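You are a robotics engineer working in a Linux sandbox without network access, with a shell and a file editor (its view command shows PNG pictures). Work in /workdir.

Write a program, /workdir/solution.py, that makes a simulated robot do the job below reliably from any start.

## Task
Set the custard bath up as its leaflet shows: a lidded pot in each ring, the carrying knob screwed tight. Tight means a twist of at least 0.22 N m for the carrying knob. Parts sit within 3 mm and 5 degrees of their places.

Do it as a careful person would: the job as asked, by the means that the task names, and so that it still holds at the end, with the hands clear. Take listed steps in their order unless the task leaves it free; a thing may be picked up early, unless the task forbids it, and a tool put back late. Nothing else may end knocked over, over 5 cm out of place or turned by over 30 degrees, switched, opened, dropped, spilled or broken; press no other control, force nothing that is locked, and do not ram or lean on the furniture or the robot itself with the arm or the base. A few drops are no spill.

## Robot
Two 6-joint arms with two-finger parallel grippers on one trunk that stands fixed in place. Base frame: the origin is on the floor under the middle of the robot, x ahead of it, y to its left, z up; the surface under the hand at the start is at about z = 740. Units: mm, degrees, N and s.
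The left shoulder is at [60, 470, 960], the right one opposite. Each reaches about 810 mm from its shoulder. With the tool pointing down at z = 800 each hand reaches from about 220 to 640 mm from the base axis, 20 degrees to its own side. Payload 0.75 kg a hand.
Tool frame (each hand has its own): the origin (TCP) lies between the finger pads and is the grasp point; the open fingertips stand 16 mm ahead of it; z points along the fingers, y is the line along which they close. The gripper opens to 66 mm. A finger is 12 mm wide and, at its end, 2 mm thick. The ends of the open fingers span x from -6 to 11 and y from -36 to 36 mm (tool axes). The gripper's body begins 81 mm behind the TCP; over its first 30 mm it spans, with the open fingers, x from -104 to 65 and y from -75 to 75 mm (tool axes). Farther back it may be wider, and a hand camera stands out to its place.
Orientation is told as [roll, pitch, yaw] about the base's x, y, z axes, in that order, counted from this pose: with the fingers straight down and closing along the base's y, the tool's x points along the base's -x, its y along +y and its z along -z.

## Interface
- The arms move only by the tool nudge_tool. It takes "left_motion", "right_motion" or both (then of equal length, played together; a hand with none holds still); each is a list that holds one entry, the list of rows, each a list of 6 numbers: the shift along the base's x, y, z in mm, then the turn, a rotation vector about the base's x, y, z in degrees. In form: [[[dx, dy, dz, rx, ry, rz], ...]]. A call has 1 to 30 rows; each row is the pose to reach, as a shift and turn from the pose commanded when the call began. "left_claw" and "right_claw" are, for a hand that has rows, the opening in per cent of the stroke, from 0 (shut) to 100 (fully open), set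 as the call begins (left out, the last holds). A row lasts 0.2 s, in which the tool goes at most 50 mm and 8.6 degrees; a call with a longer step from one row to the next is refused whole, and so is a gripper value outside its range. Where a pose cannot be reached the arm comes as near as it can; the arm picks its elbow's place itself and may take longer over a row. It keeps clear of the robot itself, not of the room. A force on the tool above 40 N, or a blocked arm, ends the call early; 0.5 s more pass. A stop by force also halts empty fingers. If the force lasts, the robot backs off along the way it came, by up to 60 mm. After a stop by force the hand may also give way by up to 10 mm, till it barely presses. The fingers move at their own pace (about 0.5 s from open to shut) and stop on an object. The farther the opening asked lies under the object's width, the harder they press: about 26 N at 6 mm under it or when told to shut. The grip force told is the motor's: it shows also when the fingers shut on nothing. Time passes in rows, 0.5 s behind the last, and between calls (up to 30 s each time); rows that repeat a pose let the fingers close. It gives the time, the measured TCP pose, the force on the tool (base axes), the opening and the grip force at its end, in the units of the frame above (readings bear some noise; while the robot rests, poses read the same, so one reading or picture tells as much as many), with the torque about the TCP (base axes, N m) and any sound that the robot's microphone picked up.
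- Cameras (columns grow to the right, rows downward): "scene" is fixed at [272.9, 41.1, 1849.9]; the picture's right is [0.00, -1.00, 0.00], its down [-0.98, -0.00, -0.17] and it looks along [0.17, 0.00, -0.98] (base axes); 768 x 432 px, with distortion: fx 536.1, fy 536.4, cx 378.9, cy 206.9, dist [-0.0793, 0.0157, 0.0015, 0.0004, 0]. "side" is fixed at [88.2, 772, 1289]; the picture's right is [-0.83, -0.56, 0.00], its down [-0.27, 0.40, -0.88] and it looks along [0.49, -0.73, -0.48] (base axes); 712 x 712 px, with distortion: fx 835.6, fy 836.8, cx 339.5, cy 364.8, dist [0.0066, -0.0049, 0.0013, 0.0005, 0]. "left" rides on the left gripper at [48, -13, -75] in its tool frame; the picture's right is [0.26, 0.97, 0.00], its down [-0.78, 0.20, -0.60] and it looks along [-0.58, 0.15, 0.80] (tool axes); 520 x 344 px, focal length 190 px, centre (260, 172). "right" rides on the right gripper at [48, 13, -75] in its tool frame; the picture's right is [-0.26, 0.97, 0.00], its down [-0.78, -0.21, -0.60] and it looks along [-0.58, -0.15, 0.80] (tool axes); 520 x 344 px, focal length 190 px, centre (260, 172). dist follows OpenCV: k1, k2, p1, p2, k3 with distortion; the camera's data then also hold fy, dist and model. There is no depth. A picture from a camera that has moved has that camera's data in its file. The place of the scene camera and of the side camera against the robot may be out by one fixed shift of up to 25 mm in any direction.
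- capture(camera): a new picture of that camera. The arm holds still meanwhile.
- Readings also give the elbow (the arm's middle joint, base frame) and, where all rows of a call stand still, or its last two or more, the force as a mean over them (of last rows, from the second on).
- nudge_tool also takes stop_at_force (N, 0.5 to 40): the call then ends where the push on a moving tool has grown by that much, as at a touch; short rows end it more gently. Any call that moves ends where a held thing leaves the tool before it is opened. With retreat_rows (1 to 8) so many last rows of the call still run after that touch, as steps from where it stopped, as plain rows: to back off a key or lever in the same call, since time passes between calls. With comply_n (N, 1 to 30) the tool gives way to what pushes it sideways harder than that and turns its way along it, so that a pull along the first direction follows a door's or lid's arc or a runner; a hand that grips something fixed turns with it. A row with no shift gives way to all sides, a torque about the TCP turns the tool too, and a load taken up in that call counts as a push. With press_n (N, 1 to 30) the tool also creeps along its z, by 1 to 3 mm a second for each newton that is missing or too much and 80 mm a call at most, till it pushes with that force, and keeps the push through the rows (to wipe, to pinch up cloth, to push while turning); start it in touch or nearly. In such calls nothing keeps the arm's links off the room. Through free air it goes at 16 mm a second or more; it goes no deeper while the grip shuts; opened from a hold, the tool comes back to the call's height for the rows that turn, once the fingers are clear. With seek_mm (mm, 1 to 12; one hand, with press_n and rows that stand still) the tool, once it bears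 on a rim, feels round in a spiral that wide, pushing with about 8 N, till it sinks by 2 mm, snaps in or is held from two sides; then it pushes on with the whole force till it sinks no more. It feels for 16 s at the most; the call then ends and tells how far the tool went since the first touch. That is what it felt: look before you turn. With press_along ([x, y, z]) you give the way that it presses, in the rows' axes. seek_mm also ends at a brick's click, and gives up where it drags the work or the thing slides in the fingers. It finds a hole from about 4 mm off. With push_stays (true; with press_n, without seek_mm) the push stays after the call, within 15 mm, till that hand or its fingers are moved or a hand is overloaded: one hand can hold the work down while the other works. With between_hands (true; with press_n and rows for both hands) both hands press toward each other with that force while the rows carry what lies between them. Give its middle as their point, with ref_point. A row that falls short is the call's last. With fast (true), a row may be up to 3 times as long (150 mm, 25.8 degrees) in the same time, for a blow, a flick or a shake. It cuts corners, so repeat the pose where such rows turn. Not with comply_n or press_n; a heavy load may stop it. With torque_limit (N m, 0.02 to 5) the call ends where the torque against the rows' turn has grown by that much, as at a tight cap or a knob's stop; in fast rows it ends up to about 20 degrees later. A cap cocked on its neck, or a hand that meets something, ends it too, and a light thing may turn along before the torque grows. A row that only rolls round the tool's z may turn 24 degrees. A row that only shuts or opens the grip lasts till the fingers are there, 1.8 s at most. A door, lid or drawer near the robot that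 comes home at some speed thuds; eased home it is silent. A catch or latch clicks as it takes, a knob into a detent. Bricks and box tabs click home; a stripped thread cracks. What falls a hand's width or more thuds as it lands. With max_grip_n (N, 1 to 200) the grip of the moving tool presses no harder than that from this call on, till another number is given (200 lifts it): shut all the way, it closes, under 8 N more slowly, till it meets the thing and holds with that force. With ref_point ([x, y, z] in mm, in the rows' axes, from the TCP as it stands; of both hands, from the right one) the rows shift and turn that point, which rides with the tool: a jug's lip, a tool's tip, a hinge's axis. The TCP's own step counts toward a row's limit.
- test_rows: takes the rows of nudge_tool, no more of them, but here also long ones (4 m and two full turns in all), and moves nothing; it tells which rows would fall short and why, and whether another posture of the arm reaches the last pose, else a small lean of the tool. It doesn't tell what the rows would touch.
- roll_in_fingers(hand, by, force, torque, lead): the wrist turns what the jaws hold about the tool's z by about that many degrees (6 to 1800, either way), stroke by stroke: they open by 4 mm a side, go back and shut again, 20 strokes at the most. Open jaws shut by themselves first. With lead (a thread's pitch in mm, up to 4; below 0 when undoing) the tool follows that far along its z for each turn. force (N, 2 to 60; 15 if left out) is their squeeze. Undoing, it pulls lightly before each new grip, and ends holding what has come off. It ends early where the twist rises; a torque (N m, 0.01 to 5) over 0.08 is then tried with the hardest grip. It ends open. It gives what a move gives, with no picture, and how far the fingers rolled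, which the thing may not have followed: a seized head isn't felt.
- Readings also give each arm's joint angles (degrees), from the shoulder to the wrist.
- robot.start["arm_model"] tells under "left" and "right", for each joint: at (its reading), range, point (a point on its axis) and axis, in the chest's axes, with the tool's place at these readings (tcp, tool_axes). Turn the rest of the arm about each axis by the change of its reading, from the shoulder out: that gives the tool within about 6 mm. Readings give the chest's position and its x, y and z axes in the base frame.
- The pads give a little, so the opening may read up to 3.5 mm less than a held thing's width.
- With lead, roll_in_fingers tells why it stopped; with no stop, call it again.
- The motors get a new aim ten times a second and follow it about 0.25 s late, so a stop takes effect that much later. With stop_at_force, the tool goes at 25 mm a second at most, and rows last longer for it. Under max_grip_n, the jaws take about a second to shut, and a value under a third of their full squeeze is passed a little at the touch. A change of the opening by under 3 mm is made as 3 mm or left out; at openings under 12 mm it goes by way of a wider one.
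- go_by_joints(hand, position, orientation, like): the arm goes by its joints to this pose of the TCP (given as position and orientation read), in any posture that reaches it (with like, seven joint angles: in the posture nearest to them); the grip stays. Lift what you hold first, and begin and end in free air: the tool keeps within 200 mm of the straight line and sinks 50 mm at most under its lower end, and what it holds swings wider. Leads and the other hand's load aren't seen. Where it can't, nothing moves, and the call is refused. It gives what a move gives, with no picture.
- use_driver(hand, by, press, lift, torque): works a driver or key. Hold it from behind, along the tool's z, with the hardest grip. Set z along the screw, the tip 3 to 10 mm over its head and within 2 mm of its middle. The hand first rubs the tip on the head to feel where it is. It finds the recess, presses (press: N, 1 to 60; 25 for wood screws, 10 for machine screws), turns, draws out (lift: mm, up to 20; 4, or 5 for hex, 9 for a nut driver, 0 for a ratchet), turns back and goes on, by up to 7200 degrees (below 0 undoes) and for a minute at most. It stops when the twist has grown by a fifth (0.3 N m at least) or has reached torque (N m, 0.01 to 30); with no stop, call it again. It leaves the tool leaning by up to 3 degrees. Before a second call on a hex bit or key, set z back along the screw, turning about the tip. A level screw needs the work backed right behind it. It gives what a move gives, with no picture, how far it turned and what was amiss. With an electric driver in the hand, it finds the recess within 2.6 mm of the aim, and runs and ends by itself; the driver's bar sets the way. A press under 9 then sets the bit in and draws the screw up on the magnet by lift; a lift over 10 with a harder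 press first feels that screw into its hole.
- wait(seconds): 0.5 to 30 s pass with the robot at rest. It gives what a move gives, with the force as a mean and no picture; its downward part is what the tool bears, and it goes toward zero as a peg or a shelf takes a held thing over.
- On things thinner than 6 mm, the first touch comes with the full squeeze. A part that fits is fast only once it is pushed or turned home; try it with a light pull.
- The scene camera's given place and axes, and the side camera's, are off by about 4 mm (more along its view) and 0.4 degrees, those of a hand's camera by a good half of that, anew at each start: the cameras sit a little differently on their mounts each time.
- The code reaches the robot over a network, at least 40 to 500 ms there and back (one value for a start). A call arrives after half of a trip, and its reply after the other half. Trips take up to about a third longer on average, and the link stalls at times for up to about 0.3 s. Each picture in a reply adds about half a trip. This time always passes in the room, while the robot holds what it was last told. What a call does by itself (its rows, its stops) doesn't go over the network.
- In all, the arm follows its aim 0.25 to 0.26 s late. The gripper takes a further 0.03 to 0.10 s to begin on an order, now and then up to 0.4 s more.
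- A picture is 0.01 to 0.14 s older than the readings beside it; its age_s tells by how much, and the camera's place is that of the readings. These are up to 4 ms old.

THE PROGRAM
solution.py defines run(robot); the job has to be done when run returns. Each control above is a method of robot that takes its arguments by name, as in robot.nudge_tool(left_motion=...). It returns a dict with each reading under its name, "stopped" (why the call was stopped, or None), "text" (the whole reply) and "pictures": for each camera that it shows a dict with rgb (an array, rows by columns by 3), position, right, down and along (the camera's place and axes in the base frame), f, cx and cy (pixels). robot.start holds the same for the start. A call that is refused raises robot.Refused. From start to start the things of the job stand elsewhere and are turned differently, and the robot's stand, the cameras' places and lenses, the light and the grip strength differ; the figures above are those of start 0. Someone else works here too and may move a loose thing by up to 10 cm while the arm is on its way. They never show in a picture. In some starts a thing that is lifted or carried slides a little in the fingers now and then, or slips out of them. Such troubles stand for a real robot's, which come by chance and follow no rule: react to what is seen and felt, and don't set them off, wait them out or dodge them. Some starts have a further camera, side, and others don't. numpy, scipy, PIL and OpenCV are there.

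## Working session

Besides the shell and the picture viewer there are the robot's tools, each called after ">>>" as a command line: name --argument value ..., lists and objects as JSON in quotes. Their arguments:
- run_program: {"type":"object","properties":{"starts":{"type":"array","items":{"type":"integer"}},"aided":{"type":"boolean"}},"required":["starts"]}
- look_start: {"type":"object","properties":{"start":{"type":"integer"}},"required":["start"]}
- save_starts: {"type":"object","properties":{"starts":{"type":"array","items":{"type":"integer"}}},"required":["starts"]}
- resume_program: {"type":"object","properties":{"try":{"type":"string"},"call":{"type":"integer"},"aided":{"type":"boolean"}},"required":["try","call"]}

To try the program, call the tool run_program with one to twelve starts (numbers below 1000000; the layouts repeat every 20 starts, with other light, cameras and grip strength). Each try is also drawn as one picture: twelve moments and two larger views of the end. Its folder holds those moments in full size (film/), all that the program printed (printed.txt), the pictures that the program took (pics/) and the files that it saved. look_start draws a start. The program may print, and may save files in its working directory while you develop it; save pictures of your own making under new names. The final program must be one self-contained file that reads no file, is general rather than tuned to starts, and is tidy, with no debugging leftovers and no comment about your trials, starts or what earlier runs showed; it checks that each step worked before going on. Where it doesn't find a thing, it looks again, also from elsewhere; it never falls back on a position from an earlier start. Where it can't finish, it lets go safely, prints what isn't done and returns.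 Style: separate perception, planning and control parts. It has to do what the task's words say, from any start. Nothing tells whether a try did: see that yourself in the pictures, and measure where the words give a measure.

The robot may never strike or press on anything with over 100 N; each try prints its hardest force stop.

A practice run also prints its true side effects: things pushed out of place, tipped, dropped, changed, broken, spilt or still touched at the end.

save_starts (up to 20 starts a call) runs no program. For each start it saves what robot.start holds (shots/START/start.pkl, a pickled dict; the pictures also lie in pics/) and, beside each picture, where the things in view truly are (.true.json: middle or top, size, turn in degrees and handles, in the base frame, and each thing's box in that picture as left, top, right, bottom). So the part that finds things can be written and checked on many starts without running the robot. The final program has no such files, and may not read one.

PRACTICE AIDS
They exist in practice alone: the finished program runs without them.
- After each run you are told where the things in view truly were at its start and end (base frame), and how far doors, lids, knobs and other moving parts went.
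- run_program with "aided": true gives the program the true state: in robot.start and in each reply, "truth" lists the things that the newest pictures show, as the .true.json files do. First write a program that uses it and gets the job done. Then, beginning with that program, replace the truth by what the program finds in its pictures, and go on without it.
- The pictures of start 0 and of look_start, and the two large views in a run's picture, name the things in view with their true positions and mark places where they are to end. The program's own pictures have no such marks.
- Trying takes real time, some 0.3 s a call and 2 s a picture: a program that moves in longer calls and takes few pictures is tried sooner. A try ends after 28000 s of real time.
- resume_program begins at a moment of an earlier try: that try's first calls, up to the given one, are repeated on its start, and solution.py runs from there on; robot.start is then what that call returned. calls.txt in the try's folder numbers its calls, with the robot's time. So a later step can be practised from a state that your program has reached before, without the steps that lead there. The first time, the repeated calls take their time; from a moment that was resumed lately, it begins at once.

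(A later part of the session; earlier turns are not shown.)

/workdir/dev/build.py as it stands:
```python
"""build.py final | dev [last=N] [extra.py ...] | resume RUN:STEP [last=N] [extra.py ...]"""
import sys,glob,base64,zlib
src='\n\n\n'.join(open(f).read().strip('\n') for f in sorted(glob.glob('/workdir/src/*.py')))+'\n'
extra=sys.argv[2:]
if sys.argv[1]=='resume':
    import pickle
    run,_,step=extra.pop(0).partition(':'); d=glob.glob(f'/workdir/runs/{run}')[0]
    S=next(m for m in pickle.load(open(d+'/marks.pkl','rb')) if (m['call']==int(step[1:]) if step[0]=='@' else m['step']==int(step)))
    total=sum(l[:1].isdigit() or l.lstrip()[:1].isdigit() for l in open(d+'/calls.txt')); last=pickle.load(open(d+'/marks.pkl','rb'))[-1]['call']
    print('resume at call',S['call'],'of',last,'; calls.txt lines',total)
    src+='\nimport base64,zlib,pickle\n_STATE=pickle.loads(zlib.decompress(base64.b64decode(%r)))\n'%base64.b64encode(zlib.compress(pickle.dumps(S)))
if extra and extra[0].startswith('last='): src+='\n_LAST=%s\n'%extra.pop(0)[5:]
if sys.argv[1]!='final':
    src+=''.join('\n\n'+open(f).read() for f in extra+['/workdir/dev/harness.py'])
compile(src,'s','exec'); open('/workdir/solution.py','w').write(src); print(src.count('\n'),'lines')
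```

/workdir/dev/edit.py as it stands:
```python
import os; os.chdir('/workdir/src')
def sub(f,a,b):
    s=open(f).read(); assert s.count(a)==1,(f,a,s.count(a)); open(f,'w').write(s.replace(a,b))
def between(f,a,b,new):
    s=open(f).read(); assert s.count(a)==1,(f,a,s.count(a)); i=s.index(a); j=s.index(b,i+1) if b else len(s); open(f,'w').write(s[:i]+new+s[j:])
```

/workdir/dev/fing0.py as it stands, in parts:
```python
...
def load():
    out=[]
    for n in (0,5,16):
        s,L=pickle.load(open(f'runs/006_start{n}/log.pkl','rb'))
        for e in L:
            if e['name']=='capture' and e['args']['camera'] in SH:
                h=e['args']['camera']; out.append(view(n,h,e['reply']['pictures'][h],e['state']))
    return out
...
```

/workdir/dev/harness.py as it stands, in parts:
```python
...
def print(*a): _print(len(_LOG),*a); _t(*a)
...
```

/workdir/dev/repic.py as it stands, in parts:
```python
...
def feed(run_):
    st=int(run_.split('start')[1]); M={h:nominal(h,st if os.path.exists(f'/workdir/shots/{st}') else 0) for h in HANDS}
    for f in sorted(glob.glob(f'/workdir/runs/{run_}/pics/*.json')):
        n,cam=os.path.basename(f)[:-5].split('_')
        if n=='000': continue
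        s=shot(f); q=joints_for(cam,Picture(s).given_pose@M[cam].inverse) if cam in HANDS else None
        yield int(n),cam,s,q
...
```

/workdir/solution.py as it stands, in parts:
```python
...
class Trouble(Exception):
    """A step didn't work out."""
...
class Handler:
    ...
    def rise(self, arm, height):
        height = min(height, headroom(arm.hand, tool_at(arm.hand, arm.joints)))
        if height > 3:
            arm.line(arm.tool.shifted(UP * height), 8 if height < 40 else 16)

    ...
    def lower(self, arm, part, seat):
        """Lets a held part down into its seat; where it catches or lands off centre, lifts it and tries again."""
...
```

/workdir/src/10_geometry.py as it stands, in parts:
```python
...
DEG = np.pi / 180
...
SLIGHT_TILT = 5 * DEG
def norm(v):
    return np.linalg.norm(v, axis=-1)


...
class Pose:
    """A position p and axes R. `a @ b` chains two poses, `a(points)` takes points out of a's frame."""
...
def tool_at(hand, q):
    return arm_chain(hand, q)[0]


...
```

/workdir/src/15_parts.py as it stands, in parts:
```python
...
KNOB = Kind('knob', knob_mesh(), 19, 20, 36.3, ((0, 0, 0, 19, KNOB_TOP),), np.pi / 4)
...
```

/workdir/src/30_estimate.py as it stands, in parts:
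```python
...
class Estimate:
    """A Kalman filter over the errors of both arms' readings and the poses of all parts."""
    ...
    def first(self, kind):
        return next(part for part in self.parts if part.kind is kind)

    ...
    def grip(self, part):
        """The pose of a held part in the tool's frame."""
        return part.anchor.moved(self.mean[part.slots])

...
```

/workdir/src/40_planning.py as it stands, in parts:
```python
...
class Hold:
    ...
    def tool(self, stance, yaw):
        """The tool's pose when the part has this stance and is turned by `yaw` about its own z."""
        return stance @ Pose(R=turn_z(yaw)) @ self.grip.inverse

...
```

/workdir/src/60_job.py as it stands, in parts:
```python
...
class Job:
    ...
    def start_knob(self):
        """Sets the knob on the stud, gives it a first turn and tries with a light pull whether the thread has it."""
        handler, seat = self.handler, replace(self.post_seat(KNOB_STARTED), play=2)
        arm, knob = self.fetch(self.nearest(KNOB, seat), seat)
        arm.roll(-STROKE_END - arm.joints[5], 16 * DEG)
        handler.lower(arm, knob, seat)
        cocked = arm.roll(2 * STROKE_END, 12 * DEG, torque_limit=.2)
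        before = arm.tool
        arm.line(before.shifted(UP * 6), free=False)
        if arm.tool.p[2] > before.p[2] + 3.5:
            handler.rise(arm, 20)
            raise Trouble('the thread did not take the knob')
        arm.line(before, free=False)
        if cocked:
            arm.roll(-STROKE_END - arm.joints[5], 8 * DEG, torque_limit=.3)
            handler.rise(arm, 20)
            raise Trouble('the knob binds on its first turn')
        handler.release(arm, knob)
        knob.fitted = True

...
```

View /tmp/m.png

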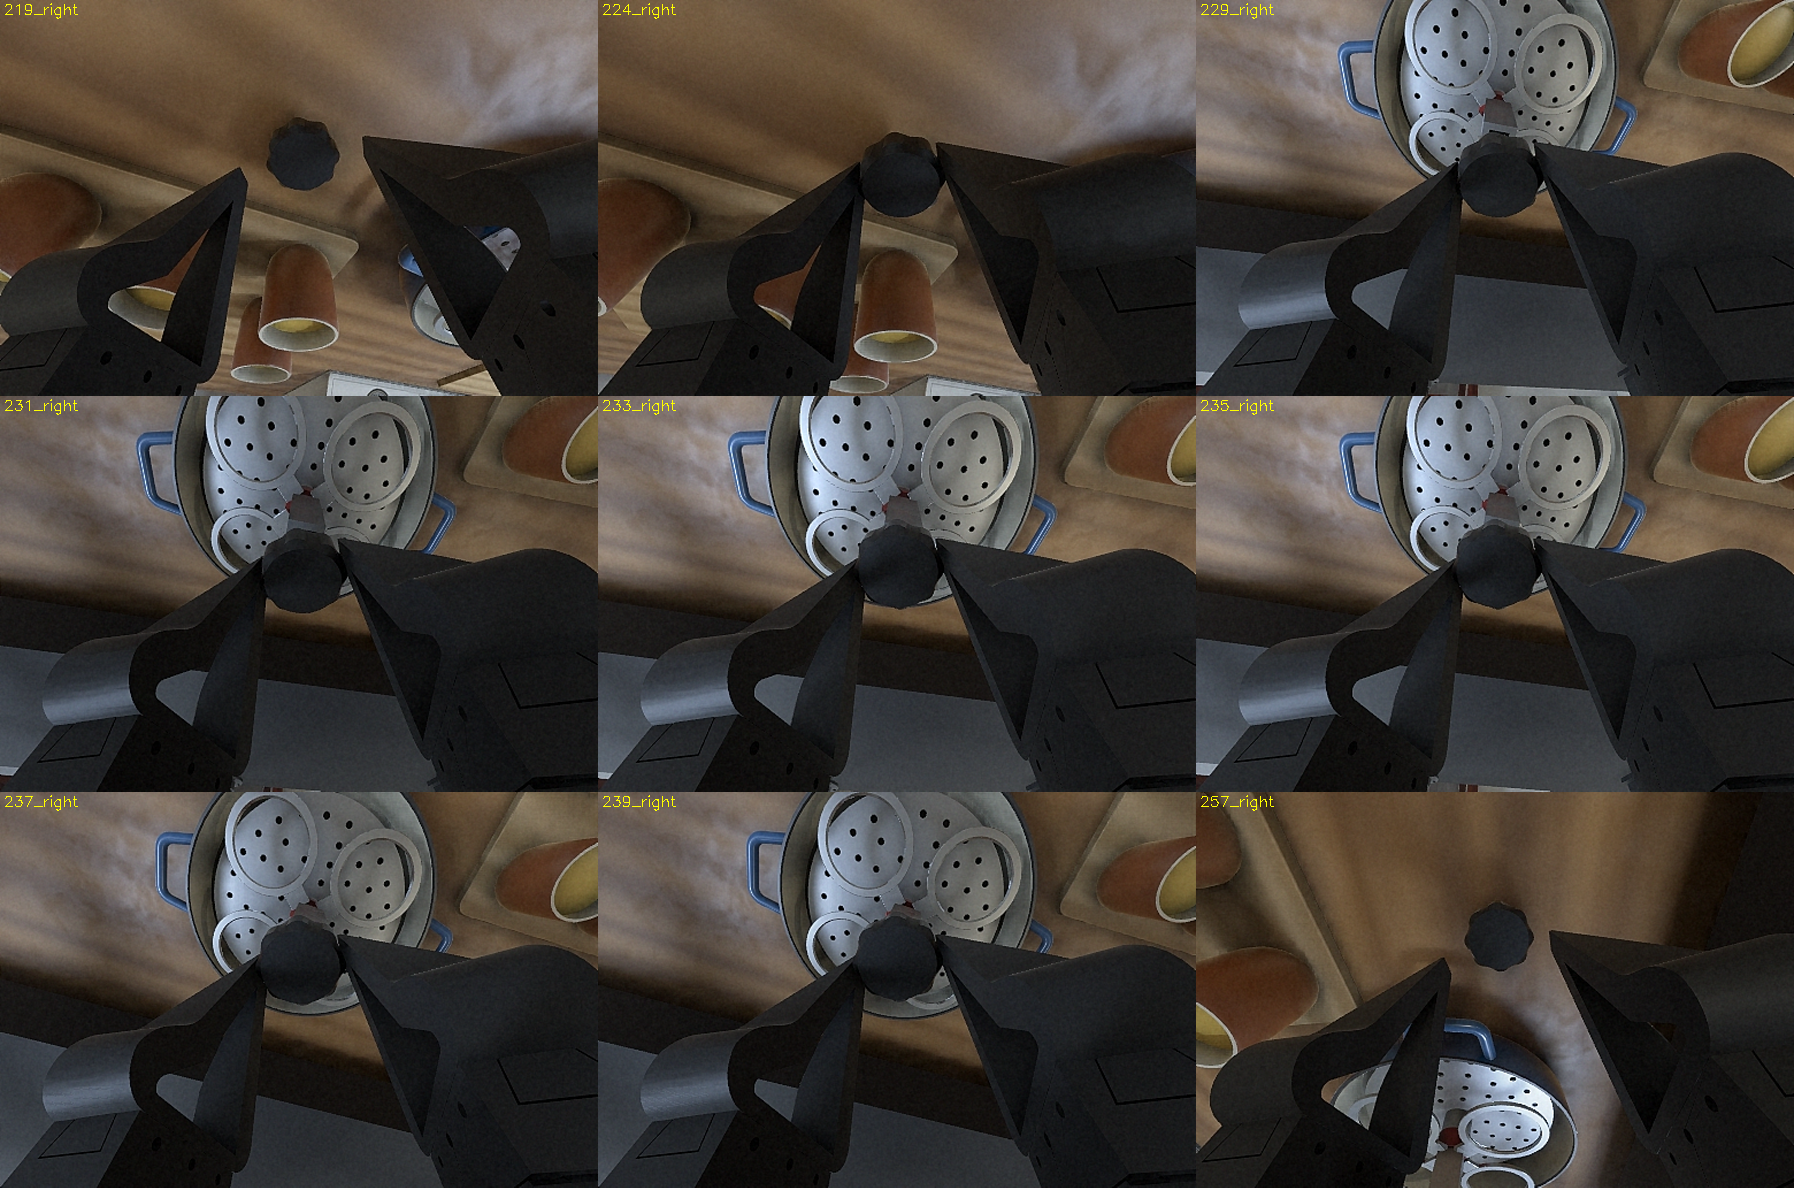

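```bash
cd /workdir/dev && cat > /tmp/t.py <<'E'
from lib import *
np.set_printoptions(precision=1,suppress=True,linewidth=200)
for f in sorted(glob.glob('/workdir/runs/02[2-9]*/log.pkl')+glob.glob('/workdir/runs/03[045]*/log.pkl')):
    try: st,L=pickle.load(open(f,'rb'))
    except Exception as e: continue
    for i,e in enumerate(L):
        if e['args'].get('torque_limit')==.2 and 'obs' in L[i-1]:
            o=L[i-1]['obs'][-1]; d=o['before']; E=Estimate()
            if len(o['after'])!=len(E.mean): continue
            E.mean=o['after']; E.joints=d['joints']
            for q,(p,R,h,fi,l) in zip(E.parts+[E.scene_camera],d['parts']): q.anchor=Pose(p,R); q.hand=h
            k=E.first(KNOB)
            if not k.hand: continue
            g=E.grip(k); h=k.hand
            F=[norm(x['reply'][h+'_wrist_force']) for x in L[i:i+2] if h+'_wrist_force' in x['reply']]
            print(f.split('/')[3],i,h,'askew %.1f'%(np.arccos(-g.R[2,2])/DEG),'foot',g.p[:2],'tool lean %.1f'%(np.arccos(-E.tool(h).R[2,2])/DEG),'F',np.array(F),bool(e['reply']['stopped']))
E
python -c "exec(open('/tmp/t.py').read())"; cat > /tmp/t.py <<'E'
from repic import *
np.set_printoptions(precision=1,suppress=True,linewidth=200)
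for n,cam,s,q in feed('038_start79'):
    if 229<=n<=239: T=tool_at(cam,q); print(n,T.p,T.R[:,2]/DEG)
E
python -c "exec(open('/tmp/t.py').read())"
```

```text
022_start10 271 right askew 0.7 foot [0.2 0. ] tool lean 0.7 F [14.2  1.8] False
022_start15 250 right askew 2.5 foot [1.1 0.2] tool lean 1.5 F [7.2 6.4] False
022_start16 268 right askew 0.3 foot [-0.9  0.1] tool lean 0.3 F [6.3 1.7] False
022_start17 250 right askew 0.7 foot [-1.1 -0.2] tool lean 0.3 F [5.7 1.7] False
022_start8 211 right askew 0.6 foot [-0.7 -0.1] tool lean 0.2 F [3.2 2.3] False
022_start9 330 right askew 0.4 foot [ 0.8 -0. ] tool lean 0.3 F [8.4 2.3] False
023_start20 196 right askew 0.9 foot [-0.3 -0. ] tool lean 0.2 F [4.1 2.7] False
023_start21 190 right askew 2.7 foot [ 2.3 -0.2] tool lean 0.9 F [4.2 6. ] False
023_start22 209 right askew 0.1 foot [0.2 0. ] tool lean 0.0 F [2.5 2.6] False
023_start23 209 right askew 0.8 foot [ 0.1 -0.2] tool lean 0.6 F [4.9 4.7] False
023_start24 186 right askew 0.4 foot [-0.6 -0. ] tool lean 0.3 F [4.7 1.6] False
023_start25 188 right askew 1.1 foot [-0.1 -0.1] tool lean 0.6 F [ 2.  12.3] False
023_start26 197 right askew 2.6 foot [ 1.2 -0.1] tool lean 0.1 F [7.3 3. ] False
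023_start26 231 right askew 0.6 foot [-1.2 -0.2] tool lean 0.4 F [6.5 3.6] False
023_start27 206 right askew 0.8 foot [-1.2  0.2] tool lean 0.8 F [4.4 3. ] False
023_start29 197 right askew 1.4 foot [-1.1  0. ] tool lean 0.4 F [3.3 5.3] False
023_start30 200 right askew 0.8 foot [-0.3 -0.1] tool lean 0.5 F [3.8 5.7] False
023_start31 190 right askew 0.9 foot [-0.6 -0.1] tool lean 0.2 F [6.4 4.1] False
029_start14 270 right askew 1.8 foot [-0.9 -0.3] tool lean 1.6 F [7.1 5. ] False
029_start14 304 right askew 1.7 foot [-1.8  0.2] tool lean 1.0 F [7.3 7.2] False
029_start14 344 right askew 2.0 foot [ 0.2 -0. ] tool lean 1.7 F [3.6 2.7] False
029_start14 379 right askew 0.2 foot [-0.   0.1] tool lean 0.2 F [11.9  4.1] False
029_start14 413 right askew 1.8 foot [ 0.3 -0.3] tool lean 1.5 F [3.1 1.2] False
029_start28 281 right askew 0.2 foot [-1.  0.] tool lean 1.8 F [5.3 0.8] False
029_start3 224 right askew 0.7 foot [-0.2 -0.1] tool lean 0.5 F [6.2 6.3] False
029_start46 216 right askew 0.7 foot [1.1 0.1] tool lean 0.5 F [9.8 4.5] False
029_start55 213 right askew 0.5 foot [-0.8  0. ] tool lean 0.2 F [8.7 2.8] False
029_start59 219 right askew 0.4 foot [ 0.5 -0. ] tool lean 0.2 F [10.9 16.8] False
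030_start14 88 right askew 0.3 foot [-0.1  0.2] tool lean 0.3 F [3.3 1.8] False
034_start66 83 right askew 0.5 foot [0.3 0.1] tool lean 0.5 F [9.8 6.8] False
035_start14 99 right askew 0.7 foot [0.4 0.1] tool lean 0.9 F [ 1.5 10.3] False
229 [353.  -58.  909.8] [ -0.6  -0.2 -57.3]
231 [349.9 -58.8 896.4] [ -0.7   1.3 -57.3]
233 [349.2 -59.4 890.3] [ -0.5   1.3 -57.3]
235 [349.5 -59.1 905.1] [ -0.4   1.4 -57.3]
237 [346.3 -60.9 895.6] [  6.2   5.5 -56.7]
239 [346.3 -61.9 888.9] [  6.5   5.4 -56.7]
```

```bash
cd /workdir/dev && grep -n -A2 "def tilt" ../src/10_geometry.py && cat > /tmp/e.py <<'E'
from edit import *
sub('60_job.py','''        handler.lower(arm, knob, seat)
        cocked =''','''        handler.lower(arm, knob, seat)
        grip = self.estimate.grip(knob)
        if norm(grip.p[:2]) > 3.5 or np.pi - grip.tilt > SLIGHT_TILT:
            handler.rise(arm, 20)
            raise Trouble('the knob has shifted in the fingers')
        cocked =''')
E
python -c "exec(open('/tmp/e.py').read())" && cd .. && python dev/build.py final && awk 'length>120' src/*.py; rm -rf old/src_v37; cp -r src old/src_v37; cp solution.py old/solution_v37.py; grep -c "shifted in the fingers" solution.py
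```

```text
87:    def tilt(self):
88-        return np.arccos(np.clip(self.R[2, 2], -1, 1))
89-
2356 lines
1
```

>>> run_program --starts '[86,87,88,89,90,91,92,93,94,95,96,97]'

```text
start 86: the program ran to its end; ended at 961 s after 561 calls; force stops 0; side effects: none; picture: runs/039_start86/film.png
truly, at the start (base frame, mm): water bath pan middle [547.0, -18.0, 802.0], turned -85.0 degrees; perforated steel trivet middle [574.0, 338.0, 764.0], turned -86.0 degrees; spacer sleeve middle [622.0, 196.0, 757.0], turned -86.0 degrees; four-ring pot holder middle [610.0, -385.0, 783.0], turned -90.0 degrees; custard pot middle [540.0, -230.0, 779.0], turned -90.0 degrees; pot lid middle [514.0, 188.0, 765.0], turned -86.0 degrees; custard pot middle [455.0, -230.0, 779.0], turned -90.0 degrees; pot lid middle [439.0, 188.0, 765.0], turned -86.0 degrees; custard pot middle [455.0, -315.0, 779.0], turned -90.0 degrees; pot lid middle [433.0, 272.0, 765.0], turned -86.0 degrees; custard pot middle [455.0, -400.0, 779.0], turned -90.0 degrees; pot lid middle [426.0, 357.0, 765.0], turned -86.0 degrees; carrying knob middle [640.0, -235.0, 764.0], turned -90.0 degrees; pot board middle [555.0, -330.0, 745.0], turned -90.0 degrees
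truly, at the end (base frame, mm): water bath pan middle [525.0, -18.0, 802.0], turned -92.0 degrees; perforated steel trivet middle [524.0, -18.0, 759.0], turned 123.0 degrees; spacer sleeve middle [525.0, -19.0, 780.0], turned -116.0 degrees; four-ring pot holder middle [524.0, -18.0, 820.0], turned -2.0 degrees; custard pot middle [484.0, 24.0, 783.0], turned -160.0 degrees; pot lid middle [485.0, 24.0, 821.0], turned -115.0 degrees; custard pot middle [566.0, 21.0, 783.0], turned 71.0 degrees; pot lid middle [566.0, 21.0, 821.0], turned -125.0 degrees; custard pot middle [564.0, -62.0, 783.0], turned -9.0 degrees; pot lid middle [563.0, -61.0, 821.0], turned -34.0 degrees; custard pot middle [483.0, -57.0, 783.0], turned -49.0 degrees; pot lid middle [482.0, -56.0, 821.0], turned 95.0 degrees; carrying knob middle [525.0, -18.0, 868.0], turned -17.0 degrees; checked napkin middle [475.0, -644.0, 758.0], its own corners [[512.0, -611.0, 741.0], [571.0, -702.0, 741.0], [487.0, -741.0, 741.0], [345.0, -535.0, 741.0]], 28% lying open; trivet board middle [534.0, 295.0, 745.0], turned -86.0 degrees; pot board middle [555.0, -330.0, 745.0], turned -90.0 degrees

start 87: the program ran to its end; ended at 1060 s after 571 calls; force stops 0; side effects: none; picture: runs/039_start87/film.png
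truly, at the start (base frame, mm): water bath pan middle [543.0, -24.0, 802.0], turned -86.0 degrees; perforated steel trivet middle [592.0, 331.0, 764.0], turned -95.0 degrees; spacer sleeve middle [616.0, 183.0, 757.0], turned -95.0 degrees; four-ring pot holder middle [608.0, -398.0, 783.0], turned -87.0 degrees; custard pot middle [529.0, -248.0, 779.0], turned -87.0 degrees; pot lid middle [508.0, 194.0, 765.0], turned -95.0 degrees; custard pot middle [444.0, -253.0, 779.0], turned -87.0 degrees; pot lid middle [434.0, 205.0, 765.0], turned -95.0 degrees; custard pot middle [449.0, -338.0, 779.0], turned -87.0 degrees; pot lid middle [442.0, 290.0, 765.0], turned -95.0 degrees; custard pot middle [454.0, -422.0, 779.0], turned -87.0 degrees; pot lid middle [450.0, 375.0, 765.0], turned -95.0 degrees; carrying knob middle [629.0, -247.0, 764.0], turned -87.0 degrees; pot board middle [550.0, -347.0, 745.0], turned -87.0 degrees; trivet board middle [546.0, 295.0, 745.0], turned -95.0 degrees
truly, at the end (base frame, mm): water bath pan middle [530.0, -25.0, 802.0], turned -85.0 degrees; perforated steel trivet middle [530.0, -25.0, 759.0], turned -139.0 degrees; spacer sleeve middle [530.0, -25.0, 780.0], turned -119.0 degrees; four-ring pot holder middle [530.0, -26.0, 820.0], turned -86.0 degrees; custard pot middle [485.0, 11.0, 783.0], turned -150.0 degrees; pot lid middle [485.0, 10.0, 821.0], turned -99.0 degrees; custard pot middle [568.0, 17.0, 783.0], turned 90.0 degrees; pot lid middle [568.0, 16.0, 821.0], turned -118.0 degrees; custard pot middle [575.0, -63.0, 783.0], turned -11.0 degrees; pot lid middle [574.0, -63.0, 821.0], turned -40.0 degrees; custard pot middle [491.0, -69.0, 783.0], turned -41.0 degrees; pot lid middle [490.0, -68.0, 821.0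], turned 131.0 degrees; carrying knob middle [530.0, -25.0, 868.0], turned 127.0 degrees; checked napkin middle [475.0, -644.0, 758.0], its own corners [[512.0, -611.0, 741.0], [571.0, -702.0, 741.0], [487.0, -741.0, 741.0], [345.0, -535.0, 741.0]], 28% lying open; pot board middle [550.0, -347.0, 745.0], turned -87.0 degrees; trivet board middle [546.0, 295.0, 745.0], turned -95.0 degrees
the pot is not where it should be; trying again

start 88: the program ran to its end; ended at 1075 s after 620 calls; force stops 0; side effects: none; picture: runs/039_start88/film.png
truly, at the start (base frame, mm): water bath pan middle [477.0, -10.0, 802.0], turned -94.0 degrees; perforated steel trivet middle [586.0, 349.0, 764.0], turned -88.0 degrees; spacer sleeve middle [628.0, 205.0, 757.0], turned -88.0 degrees; four-ring pot holder middle [600.0, -369.0, 783.0], turned -86.0 degrees; custard pot middle [519.0, -219.0, 779.0], turned -86.0 degrees; pot lid middle [520.0, 201.0, 765.0], turned -88.0 degrees; custard pot middle [435.0, -225.0, 779.0], turned -86.0 degrees; pot lid middle [445.0, 204.0, 765.0], turned -88.0 degrees; custard pot middle [441.0, -310.0, 779.0], turned -86.0 degrees; pot lid middle [442.0, 289.0, 765.0], turned -88.0 degrees; custard pot middle [447.0, -394.0, 779.0], turned -86.0 degrees; pot lid middle [439.0, 374.0, 765.0], turned -88.0 degrees; carrying knob middle [620.0, -217.0, 764.0], turned -86.0 degrees; pot board middle [541.0, -317.0, 745.0], turned -86.0 degrees
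truly, at the end (base frame, mm): water bath pan middle [469.0, -6.0, 802.0], turned -98.0 degrees; perforated steel trivet middle [468.0, -6.0, 759.0], turned -47.0 degrees; spacer sleeve middle [469.0, -6.0, 780.0], turned -116.0 degrees; four-ring pot holder middle [469.0, -6.0, 820.0], turned -8.0 degrees; custard pot middle [432.0, 39.0, 783.0], turned -163.0 degrees; pot lid middle [433.0, 39.0, 821.0], turned -117.0 degrees; custard pot middle [514.0, 28.0, 783.0], turned 66.0 degrees; pot lid middle [514.0, 29.0, 821.0], turned 164.0 degrees; custard pot middle [503.0, -54.0, 783.0], turned -24.0 degrees; pot lid middle [502.0, -54.0, 821.0], turned -106.0 degrees; custard pot middle [422.0, -43.0, 783.0], turned -165.0 degrees; pot lid middle [421.0, -44.0, 821.0], turned 74.0 degrees; carrying knob middle [469.0, -6.0, 868.0], turned 119.0 degrees; checked napkin middle [475.0, -644.0, 758.0], its own corners [[512.0, -611.0, 741.0], [571.0, -702.0, 741.0], [487.0, -741.0, 741.0], [345.0, -535.0, 741.0]], 28% lying open; pot board middle [542.0, -317.0, 745.0], turned -86.0 degrees; trivet board middle [545.0, 307.0, 745.0], turned -88.0 degrees
the pot slipped out of the fingers; trying again
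the pot slipped out of the fingers; trying again

start 89: the program ran to its end; ended at 1020 s after 554 calls; force stops 0; side effects: none; picture: runs/039_start89/film.png
truly, at the start (base frame, mm): water bath pan middle [554.0, -25.0, 802.0], turned -91.0 degrees; perforated steel trivet middle [598.0, 330.0, 764.0], turned -90.0 degrees; spacer sleeve middle [635.0, 185.0, 757.0], turned -90.0 degrees; four-ring pot holder middle [624.0, -385.0, 783.0], turned -90.0 degrees; custard pot middle [556.0, -229.0, 779.0], turned -90.0 degrees; pot lid middle [527.0, 185.0, 765.0], turned -90.0 degrees; custard pot middle [471.0, -228.0, 779.0], turned -90.0 degrees; pot lid middle [452.0, 190.0, 765.0], turned -90.0 degrees; custard pot middle [470.0, -313.0, 779.0], turned -90.0 degrees; pot lid middle [452.0, 275.0, 765.0], turned -90.0 degrees; custard pot middle [469.0, -398.0, 779.0], turned -90.0 degrees; pot lid middle [452.0, 360.0, 765.0], turned -90.0 degrees; carrying knob middle [656.0, -235.0, 764.0], turned -90.0 degrees; pot board middle [570.0, -329.0, 745.0], turned -90.0 degrees
truly, at the end (base frame, mm): water bath pan middle [546.0, -24.0, 802.0], turned -91.0 degrees; perforated steel trivet middle [546.0, -24.0, 759.0], turned -143.0 degrees; spacer sleeve middle [546.0, -24.0, 780.0], turned -120.0 degrees; four-ring pot holder middle [545.0, -24.0, 820.0], turned -1.0 degrees; custard pot middle [504.0, 18.0, 783.0], turned -159.0 degrees; pot lid middle [504.0, 17.0, 821.0], turned -119.0 degrees; custard pot middle [587.0, 16.0, 783.0], turned 70.0 degrees; pot lid middle [586.0, 16.0, 821.0], turned -169.0 degrees; custard pot middle [585.0, -66.0, 783.0], turned -19.0 degrees; pot lid middle [585.0, -66.0, 821.0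], turned -38.0 degrees; custard pot middle [502.0, -64.0, 783.0], turned -49.0 degrees; pot lid middle [501.0, -63.0, 821.0], turned 92.0 degrees; carrying knob middle [546.0, -24.0, 868.0], turned 14.0 degrees; checked napkin middle [475.0, -644.0, 758.0], its own corners [[512.0, -611.0, 741.0], [571.0, -702.0, 741.0], [487.0, -741.0, 741.0], [345.0, -535.0, 741.0]], 28% lying open; pot board middle [570.0, -329.0, 745.0], turned -90.0 degrees; trivet board middle [555.0, 290.0, 745.0], turned -90.0 degrees

start 90: the program ran to its end; ended at 1116 s after 577 calls; force stops 0; side effects: none; picture: runs/039_start90/film.png
truly, at the start (base frame, mm): water bath pan middle [568.0, -16.0, 802.0], turned -86.0 degrees; perforated steel trivet middle [591.0, 352.0, 764.0], turned -93.0 degrees; spacer sleeve middle [621.0, 205.0, 757.0], turned -93.0 degrees; four-ring pot holder middle [600.0, -394.0, 783.0], turned -90.0 degrees; custard pot middle [532.0, -239.0, 779.0], turned -90.0 degrees; pot lid middle [514.0, 210.0, 765.0], turned -93.0 degrees; custard pot middle [447.0, -238.0, 779.0], turned -90.0 degrees; pot lid middle [439.0, 218.0, 765.0], turned -93.0 degrees; custard pot middle [446.0, -323.0, 779.0], turned -90.0 degrees; pot lid middle [443.0, 303.0, 765.0], turned -93.0 degrees; custard pot middle [445.0, -408.0, 779.0], turned -90.0 degrees; pot lid middle [447.0, 388.0, 765.0], turned -93.0 degrees; carrying knob middle [632.0, -245.0, 764.0], turned -90.0 degrees; pot board middle [546.0, -339.0, 745.0], turned -90.0 degrees
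truly, at the end (base frame, mm): water bath pan middle [563.0, -11.0, 802.0], turned -88.0 degrees; perforated steel trivet middle [562.0, -10.0, 759.0], turned 171.0 degrees; spacer sleeve middle [563.0, -10.0, 780.0], turned -82.0 degrees; four-ring pot holder middle [563.0, -11.0, 820.0], turned -88.0 degrees; custard pot middle [520.0, 29.0, 783.0], turned -155.0 degrees; pot lid middle [520.0, 30.0, 821.0], turned -107.0 degrees; custard pot middle [602.0, 31.0, 783.0], turned 74.0 degrees; pot lid middle [601.0, 31.0, 821.0], turned 173.0 degrees; custard pot middle [604.0, -52.0, 783.0], turned 4.0 degrees; pot lid middle [604.0, -53.0, 821.0], turned -118.0 degrees; custard pot middle [523.0, -52.0, 783.0], turned -47.0 degrees; pot lid middle [522.0, -53.0, 821.0], turned 85.0 degrees; carrying knob middle [563.0, -11.0, 868.0], turned -11.0 degrees; checked napkin middle [475.0, -644.0, 758.0], its own corners [[512.0, -611.0, 741.0], [571.0, -702.0, 741.0], [487.0, -741.0, 741.0], [345.0, -535.0, 741.0]], 28% lying open; pot board middle [546.0, -339.0, 745.0], turned -90.0 degrees; trivet board middle [546.0, 314.0, 745.0], turned -93.0 degrees

start 91: the program ran to its end; ended at 1181 s after 627 calls; force stops 0; side effects: none; picture: runs/039_start91/film.png
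truly, at the start (base frame, mm): water bath pan middle [482.0, -9.0, 802.0], turned -92.0 degrees; perforated steel trivet middle [598.0, 330.0, 764.0], turned -90.0 degrees; spacer sleeve middle [635.0, 185.0, 757.0], turned -90.0 degrees; four-ring pot holder middle [620.0, -398.0, 783.0], turned -90.0 degrees; custard pot middle [550.0, -243.0, 779.0], turned -90.0 degrees; pot lid middle [527.0, 185.0, 765.0], turned -90.0 degrees; custard pot middle [465.0, -243.0, 779.0], turned -90.0 degrees; pot lid middle [452.0, 190.0, 765.0], turned -90.0 degrees; custard pot middle [465.0, -328.0, 779.0], turned -90.0 degrees; pot lid middle [452.0, 275.0, 765.0], turned -90.0 degrees; custard pot middle [465.0, -413.0, 779.0], turned -90.0 degrees; pot lid middle [452.0, 360.0, 765.0], turned -90.0 degrees; carrying knob middle [650.0, -248.0, 764.0], turned -90.0 degrees; pot board middle [565.0, -343.0, 745.0], turned -90.0 degrees; trivet board middle [555.0, 290.0, 745.0], turned -90.0 degrees
truly, at the end (base frame, mm): water bath pan middle [498.0, -63.0, 802.0], turned -87.0 degrees; perforated steel trivet middle [498.0, -63.0, 759.0], turned 44.0 degrees; spacer sleeve middle [498.0, -63.0, 780.0], turned -117.0 degrees; four-ring pot holder middle [498.0, -63.0, 820.0], turned 3.0 degrees; custard pot middle [454.0, -25.0, 783.0], turned -147.0 degrees; pot lid middle [540.0, -102.0, 821.0], turned -27.0 degrees; custard pot middle [536.0, -22.0, 783.0], turned -108.0 degrees; pot lid middle [536.0, -23.0, 821.0], turned -110.0 degrees; custard pot middle [540.0, -103.0, 783.0], turned -7.0 degrees; pot lid middle [454.0, -26.0, 821.0], turned -86.0 degrees; custard pot middle [459.0, -107.0, 783.0], turned -37.0 degrees; pot lid middle [457.0, -107.0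, 821.0], turned 93.0 degrees; carrying knob middle [498.0, -63.0, 868.0], turned 142.0 degrees; checked napkin middle [475.0, -644.0, 758.0], its own corners [[512.0, -611.0, 741.0], [571.0, -702.0, 741.0], [487.0, -741.0, 741.0], [345.0, -535.0, 741.0]], 28% lying open; pot board middle [565.0, -343.0, 745.0], turned -90.0 degrees; trivet board middle [555.0, 290.0, 745.0], turned -90.0 degrees
the pan moved while it was being viewed; trying again
the trivet slipped out of the fingers; trying again
the lid slipped out of the fingers; trying again

start 92: the program ran to its end; ended at 1173 s after 545 calls; force stops 0; side effects: none; picture: runs/039_start92/film.png
truly, at the start (base frame, mm): water bath pan middle [539.0, -24.0, 802.0], turned -85.0 degrees; perforated steel trivet middle [587.0, 324.0, 764.0], turned -89.0 degrees; spacer sleeve middle [625.0, 179.0, 757.0], turned -89.0 degrees; four-ring pot holder middle [596.0, -390.0, 783.0], turned -88.0 degrees; custard pot middle [521.0, -237.0, 779.0], turned -88.0 degrees; pot lid middle [517.0, 178.0, 765.0], turned -89.0 degrees; custard pot middle [436.0, -240.0, 779.0], turned -88.0 degrees; pot lid middle [442.0, 182.0, 765.0], turned -89.0 degrees; custard pot middle [439.0, -325.0, 779.0], turned -88.0 degrees; pot lid middle [441.0, 267.0, 765.0], turned -89.0 degrees; custard pot middle [442.0, -410.0, 779.0], turned -88.0 degrees; pot lid middle [440.0, 352.0, 765.0], turned -89.0 degrees; carrying knob middle [621.0, -239.0, 764.0], turned -88.0 degrees; pot board middle [539.0, -337.0, 745.0], turned -88.0 degrees; trivet board middle [544.0, 283.0, 745.0], turned -89.0 degrees
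truly, at the end (base frame, mm): water bath pan middle [519.0, -25.0, 802.0], turned -90.0 degrees; perforated steel trivet middle [518.0, -25.0, 759.0], turned -83.0 degrees; spacer sleeve middle [518.0, -25.0, 780.0], turned -117.0 degrees; four-ring pot holder middle [518.0, -25.0, 820.0], turned -90.0 degrees; custard pot middle [477.0, 15.0, 783.0], turned -155.0 degrees; pot lid middle [477.0, 15.0, 821.0], turned -117.0 degrees; custard pot middle [559.0, 16.0, 783.0], turned 83.0 degrees; pot lid middle [558.0, 17.0, 821.0], turned -167.0 degrees; custard pot middle [560.0, -67.0, 783.0], turned -16.0 degrees; pot lid middle [560.0, -67.0, 821.0], turned -107.0 degrees; custard pot middle [477.0, -65.0, 783.0], turned -48.0 degrees; pot lid middle [476.0, -66.0, 821.0], turned 89.0 degrees; carrying knob middle [519.0, -25.0, 868.0], turned 61.0 degrees; checked napkin middle [475.0, -644.0, 758.0], its own corners [[512.0, -611.0, 741.0], [571.0, -702.0, 741.0], [487.0, -741.0, 741.0], [345.0, -535.0, 741.0]], 28% lying open; pot board middle [539.0, -337.0, 745.0], turned -88.0 degrees; trivet board middle [544.0, 283.0, 745.0], turned -89.0 degrees

start 93: the program ran to its end; ended at 1250 s after 571 calls; force stops 0; side effects: none; picture: runs/039_start93/film.png
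truly, at the start (base frame, mm): water bath pan middle [568.0, -28.0, 802.0], turned -94.0 degrees; perforated steel trivet middle [598.0, 330.0, 764.0], turned -90.0 degrees; spacer sleeve middle [635.0, 185.0, 757.0], turned -90.0 degrees; four-ring pot holder middle [614.0, -396.0, 783.0], turned -88.0 degrees; custard pot middle [539.0, -243.0, 779.0], turned -88.0 degrees; pot lid middle [527.0, 185.0, 765.0], turned -90.0 degrees; custard pot middle [454.0, -246.0, 779.0], turned -88.0 degrees; pot lid middle [452.0, 190.0, 765.0], turned -90.0 degrees; custard pot middle [456.0, -331.0, 779.0], turned -88.0 degrees; pot lid middle [452.0, 275.0, 765.0], turned -90.0 degrees; custard pot middle [459.0, -416.0, 779.0], turned -88.0 degrees; pot lid middle [452.0, 360.0, 765.0], turned -90.0 degrees; carrying knob middle [639.0, -245.0, 764.0], turned -88.0 degrees; pot board middle [557.0, -343.0, 745.0], turned -88.0 degrees; trivet board middle [555.0, 290.0, 745.0], turned -90.0 degrees; checked napkin middle [475.0, -644.0, 758.0], its own corners [[512.0, -611.0, 741.0], [571.0, -702.0, 741.0], [487.0, -741.0, 741.0], [345.0, -535.0, 741.0]], 28% lying open
truly, at the end (base frame, mm): water bath pan middle [566.0, -27.0, 802.0], turned -95.0 degrees; perforated steel trivet middle [566.0, -26.0, 759.0], turned 167.0 degrees; spacer sleeve middle [566.0, -27.0, 780.0], turned -119.0 degrees; four-ring pot holder middle [566.0, -27.0, 820.0], turned -5.0 degrees; custard pot middle [527.0, 17.0, 783.0], turned -157.0 degrees; pot lid middle [527.0, 16.0, 821.0], turned -119.0 degrees; custard pot middle [611.0, 11.0, 783.0], turned 73.0 degrees; pot lid middle [611.0, 12.0, 821.0], turned -179.0 degrees; custard pot middle [603.0, -72.0, 783.0], turned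 -7.0 degrees; pot lid middle [602.0, -72.0, 821.0], turned -39.0 degrees; custard pot middle [521.0, -65.0, 783.0], turned -48.0 degrees; pot lid middle [520.0, -65.0, 821.0], turned 81.0 degrees; carrying knob middle [566.0, -27.0, 868.0], turned 138.0 degrees; checked napkin middle [475.0, -644.0, 758.0], its own corners [[512.0, -611.0, 741.0], [571.0, -702.0, 741.0], [487.0, -741.0, 741.0], [345.0, -535.0, 741.0]], 28% lying open; pot board middle [557.0, -343.0, 745.0], turned -88.0 degrees; trivet board middle [555.0, 290.0, 745.0], turned -90.0 degrees

start 94: the program ran to its end; ended at 966 s after 564 calls; force stops 0; side effects: none; picture: runs/039_start94/film.png
truly, at the start (base frame, mm): water bath pan middle [557.0, -17.0, 802.0], turned -88.0 degrees; perforated steel trivet middle [601.0, 348.0, 764.0], turned -99.0 degrees; spacer sleeve middle [615.0, 199.0, 757.0], turned -99.0 degrees; four-ring pot holder middle [597.0, -390.0, 783.0], turned -94.0 degrees; custard pot middle [538.0, -230.0, 779.0], turned -94.0 degrees; pot lid middle [508.0, 216.0, 765.0], turned -99.0 degrees; custard pot middle [454.0, -224.0, 779.0], turned -94.0 degrees; pot lid middle [435.0, 233.0, 765.0], turned -99.0 degrees; custard pot middle [447.0, -309.0, 779.0], turned -94.0 degrees; pot lid middle [448.0, 317.0, 765.0], turned -99.0 degrees; custard pot middle [441.0, -393.0, 779.0], turned -94.0 degrees; pot lid middle [461.0, 401.0, 765.0], turned -99.0 degrees; carrying knob middle [638.0, -243.0, 764.0], turned -94.0 degrees; pot board middle [546.0, -331.0, 745.0], turned -94.0 degrees
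truly, at the end (base frame, mm): water bath pan middle [548.0, -19.0, 802.0], turned -91.0 degrees; perforated steel trivet middle [548.0, -18.0, 759.0], turned 161.0 degrees; spacer sleeve middle [549.0, -19.0, 780.0], turned -130.0 degrees; four-ring pot holder middle [548.0, -19.0, 820.0], turned -1.0 degrees; custard pot middle [507.0, 22.0, 783.0], turned -156.0 degrees; pot lid middle [507.0, 21.0, 821.0], turned -109.0 degrees; custard pot middle [590.0, 22.0, 783.0], turned 74.0 degrees; pot lid middle [591.0, 21.0, 821.0], turned -130.0 degrees; custard pot middle [590.0, -62.0, 783.0], turned 0.0 degrees; pot lid middle [590.0, -62.0, 821.0], turned -60.0 degrees; custard pot middle [506.0, -59.0, 783.0], turned -43.0 degrees; pot lid middle [505.0, -59.0, 821.0], turned 17.0 degrees; carrying knob middle [548.0, -19.0, 868.0], turned -57.0 degrees; checked napkin middle [475.0, -644.0, 758.0], its own corners [[512.0, -611.0, 741.0], [571.0, -702.0, 741.0], [487.0, -741.0, 741.0], [345.0, -535.0, 741.0]], 28% lying open; pot board middle [546.0, -331.0, 745.0], turned -94.0 degrees; trivet board middle [552.0, 316.0, 745.0], turned -99.0 degrees

start 95: the program ran to its end; ended at 1161 s after 553 calls; force stops 0; side effects: none; picture: runs/039_start95/film.png
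truly, at the start (base frame, mm): water bath pan middle [499.0, -16.0, 802.0], turned -84.0 degrees; perforated steel trivet middle [594.0, 342.0, 764.0], turned -95.0 degrees; spacer sleeve middle [617.0, 195.0, 757.0], turned -95.0 degrees; four-ring pot holder middle [617.0, -391.0, 783.0], turned -86.0 degrees; custard pot middle [537.0, -241.0, 779.0], turned -86.0 degrees; pot lid middle [510.0, 205.0, 765.0], turned -95.0 degrees; custard pot middle [452.0, -247.0, 779.0], turned -86.0 degrees; pot lid middle [435.0, 217.0, 765.0], turned -95.0 degrees; custard pot middle [458.0, -332.0, 779.0], turned -86.0 degrees; pot lid middle [443.0, 301.0, 765.0], turned -95.0 degrees; custard pot middle [463.0, -416.0, 779.0], turned -86.0 degrees; pot lid middle [451.0, 386.0, 765.0], turned -95.0 degrees; carrying knob middle [637.0, -239.0, 764.0], turned -86.0 degrees; trivet board middle [547.0, 307.0, 745.0], turned -95.0 degrees; pot board middle [558.0, -340.0, 745.0], turned -86.0 degrees
truly, at the end (base frame, mm): water bath pan middle [506.0, -16.0, 802.0], turned -83.0 degrees; perforated steel trivet middle [506.0, -16.0, 759.0], turned -141.0 degrees; spacer sleeve middle [506.0, -17.0, 780.0], turned -121.0 degrees; four-ring pot holder middle [506.0, -16.0, 820.0], turned 7.0 degrees; custard pot middle [459.0, 19.0, 783.0], turned -139.0 degrees; pot lid middle [459.0, 19.0, 821.0], turned -109.0 degrees; custard pot middle [542.0, 28.0, 783.0], turned -111.0 degrees; pot lid middle [541.0, 28.0, 821.0], turned 169.0 degrees; custard pot middle [550.0, -54.0, 783.0], turned -11.0 degrees; pot lid middle [551.0, -54.0, 821.0], turned -50.0 degrees; custard pot middle [468.0, -61.0, 783.0], turned -42.0 degrees; pot lid middle [467.0, -61.0, 821.0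], turned 130.0 degrees; carrying knob middle [506.0, -16.0, 868.0], turned 135.0 degrees; checked napkin middle [475.0, -644.0, 758.0], its own corners [[512.0, -611.0, 741.0], [571.0, -702.0, 741.0], [487.0, -741.0, 741.0], [345.0, -535.0, 741.0]], 28% lying open; pot board middle [558.0, -340.0, 745.0], turned -86.0 degrees; trivet board middle [547.0, 307.0, 745.0], turned -95.0 degrees
the knob is not where it should be; trying again

start 96: the program ran to its end; ended at 1040 s after 565 calls; force stops 0; side effects: none; picture: runs/039_start96/film.png
truly, at the start (base frame, mm): water bath pan middle [556.0, -14.0, 802.0], turned -84.0 degrees; perforated steel trivet middle [590.0, 342.0, 764.0], turned -92.0 degrees; spacer sleeve middle [621.0, 195.0, 757.0], turned -92.0 degrees; four-ring pot holder middle [609.0, -394.0, 783.0], turned -95.0 degrees; custard pot middle [554.0, -233.0, 779.0], turned -95.0 degrees; pot lid middle [513.0, 199.0, 765.0], turned -92.0 degrees; custard pot middle [470.0, -225.0, 779.0], turned -95.0 degrees; pot lid middle [439.0, 208.0, 765.0], turned -92.0 degrees; custard pot middle [462.0, -310.0, 779.0], turned -95.0 degrees; pot lid middle [442.0, 292.0, 765.0], turned -92.0 degrees; custard pot middle [454.0, -395.0, 779.0], turned -95.0 degrees; pot lid middle [445.0, 377.0, 765.0], turned -92.0 degrees; carrying knob middle [653.0, -248.0, 764.0], turned -95.0 degrees; pot board middle [560.0, -334.0, 745.0], turned -95.0 degrees; trivet board middle [545.0, 303.0, 745.0], turned -92.0 degrees
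truly, at the end (base frame, mm): water bath pan middle [537.0, -9.0, 802.0], turned -86.0 degrees; perforated steel trivet middle [537.0, -9.0, 759.0], turned -139.0 degrees; spacer sleeve middle [537.0, -9.0, 780.0], turned -118.0 degrees; four-ring pot holder middle [537.0, -9.0, 820.0], turned 4.0 degrees; custard pot middle [581.0, -48.0, 783.0], turned 12.0 degrees; pot lid middle [492.0, 28.0, 821.0], turned -116.0 degrees; custard pot middle [574.0, 34.0, 783.0], turned 80.0 degrees; pot lid middle [575.0, 34.0, 821.0], turned -126.0 degrees; custard pot middle [492.0, 29.0, 783.0], turned -160.0 degrees; pot lid middle [580.0, -49.0, 821.0], turned -47.0 degrees; custard pot middle [498.0, -54.0, 783.0], turned -49.0 degrees; pot lid middle [497.0, -54.0, 821.0], turned 134.0 degrees; carrying knob middle [537.0, -9.0, 868.0], turned 113.0 degrees; checked napkin middle [475.0, -644.0, 758.0], its own corners [[512.0, -611.0, 741.0], [571.0, -702.0, 741.0], [487.0, -741.0, 741.0], [345.0, -535.0, 741.0]], 28% lying open; pot board middle [560.0, -334.0, 745.0], turned -95.0 degrees; trivet board middle [545.0, 303.0, 745.0], turned -92.0 degrees

start 97: the program ran to its end; ended at 1018 s after 559 calls; force stops 0; side effects: none; picture: runs/039_start97/film.png
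truly, at the start (base frame, mm): water bath pan middle [524.0, -18.0, 802.0], turned -84.0 degrees; perforated steel trivet middle [572.0, 352.0, 764.0], turned -86.0 degrees; spacer sleeve middle [618.0, 209.0, 757.0], turned -86.0 degrees; four-ring pot holder middle [602.0, -382.0, 783.0], turned -92.0 degrees; custard pot middle [539.0, -225.0, 779.0], turned -92.0 degrees; pot lid middle [510.0, 203.0, 765.0], turned -86.0 degrees; custard pot middle [454.0, -221.0, 779.0], turned -92.0 degrees; pot lid middle [435.0, 203.0, 765.0], turned -86.0 degrees; custard pot middle [450.0, -306.0, 779.0], turned -92.0 degrees; pot lid middle [429.0, 288.0, 765.0], turned -86.0 degrees; custard pot middle [447.0, -391.0, 779.0], turned -92.0 degrees; pot lid middle [424.0, 373.0, 765.0], turned -86.0 degrees; carrying knob middle [638.0, -234.0, 764.0], turned -92.0 degrees; pot board middle [550.0, -325.0, 745.0], turned -92.0 degrees; trivet board middle [531.0, 309.0, 745.0], turned -86.0 degrees; checked napkin middle [475.0, -644.0, 758.0], its own corners [[512.0, -611.0, 741.0], [571.0, -702.0, 741.0], [487.0, -741.0, 741.0], [345.0, -535.0, 741.0]], 28% lying open
truly, at the end (base frame, mm): water bath pan middle [518.0, -17.0, 802.0], turned -90.0 degrees; perforated steel trivet middle [517.0, -17.0, 759.0], turned -37.0 degrees; spacer sleeve middle [518.0, -17.0, 780.0], turned -78.0 degrees; four-ring pot holder middle [518.0, -17.0, 820.0], turned 0.0 degrees; custard pot middle [478.0, 24.0, 783.0], turned -160.0 degrees; pot lid middle [479.0, 23.0, 821.0], turned -115.0 degrees; custard pot middle [559.0, 24.0, 783.0], turned 70.0 degrees; pot lid middle [558.0, 25.0, 821.0], turned -16.0 degrees; custard pot middle [560.0, -59.0, 783.0], turned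 -1.0 degrees; pot lid middle [559.0, -59.0, 821.0], turned -34.0 degrees; custard pot middle [477.0, -59.0, 783.0], turned -51.0 degrees; pot lid middle [477.0, -58.0, 821.0], turned 146.0 degrees; carrying knob middle [518.0, -17.0, 868.0], turned 113.0 degrees; checked napkin middle [475.0, -644.0, 758.0], its own corners [[512.0, -611.0, 741.0], [571.0, -702.0, 741.0], [487.0, -741.0, 741.0], [345.0, -535.0, 741.0]], 28% lying open; trivet board middle [531.0, 309.0, 745.0], turned -86.0 degrees; pot board middle [550.0, -325.0, 745.0], turned -92.0 degrees
```

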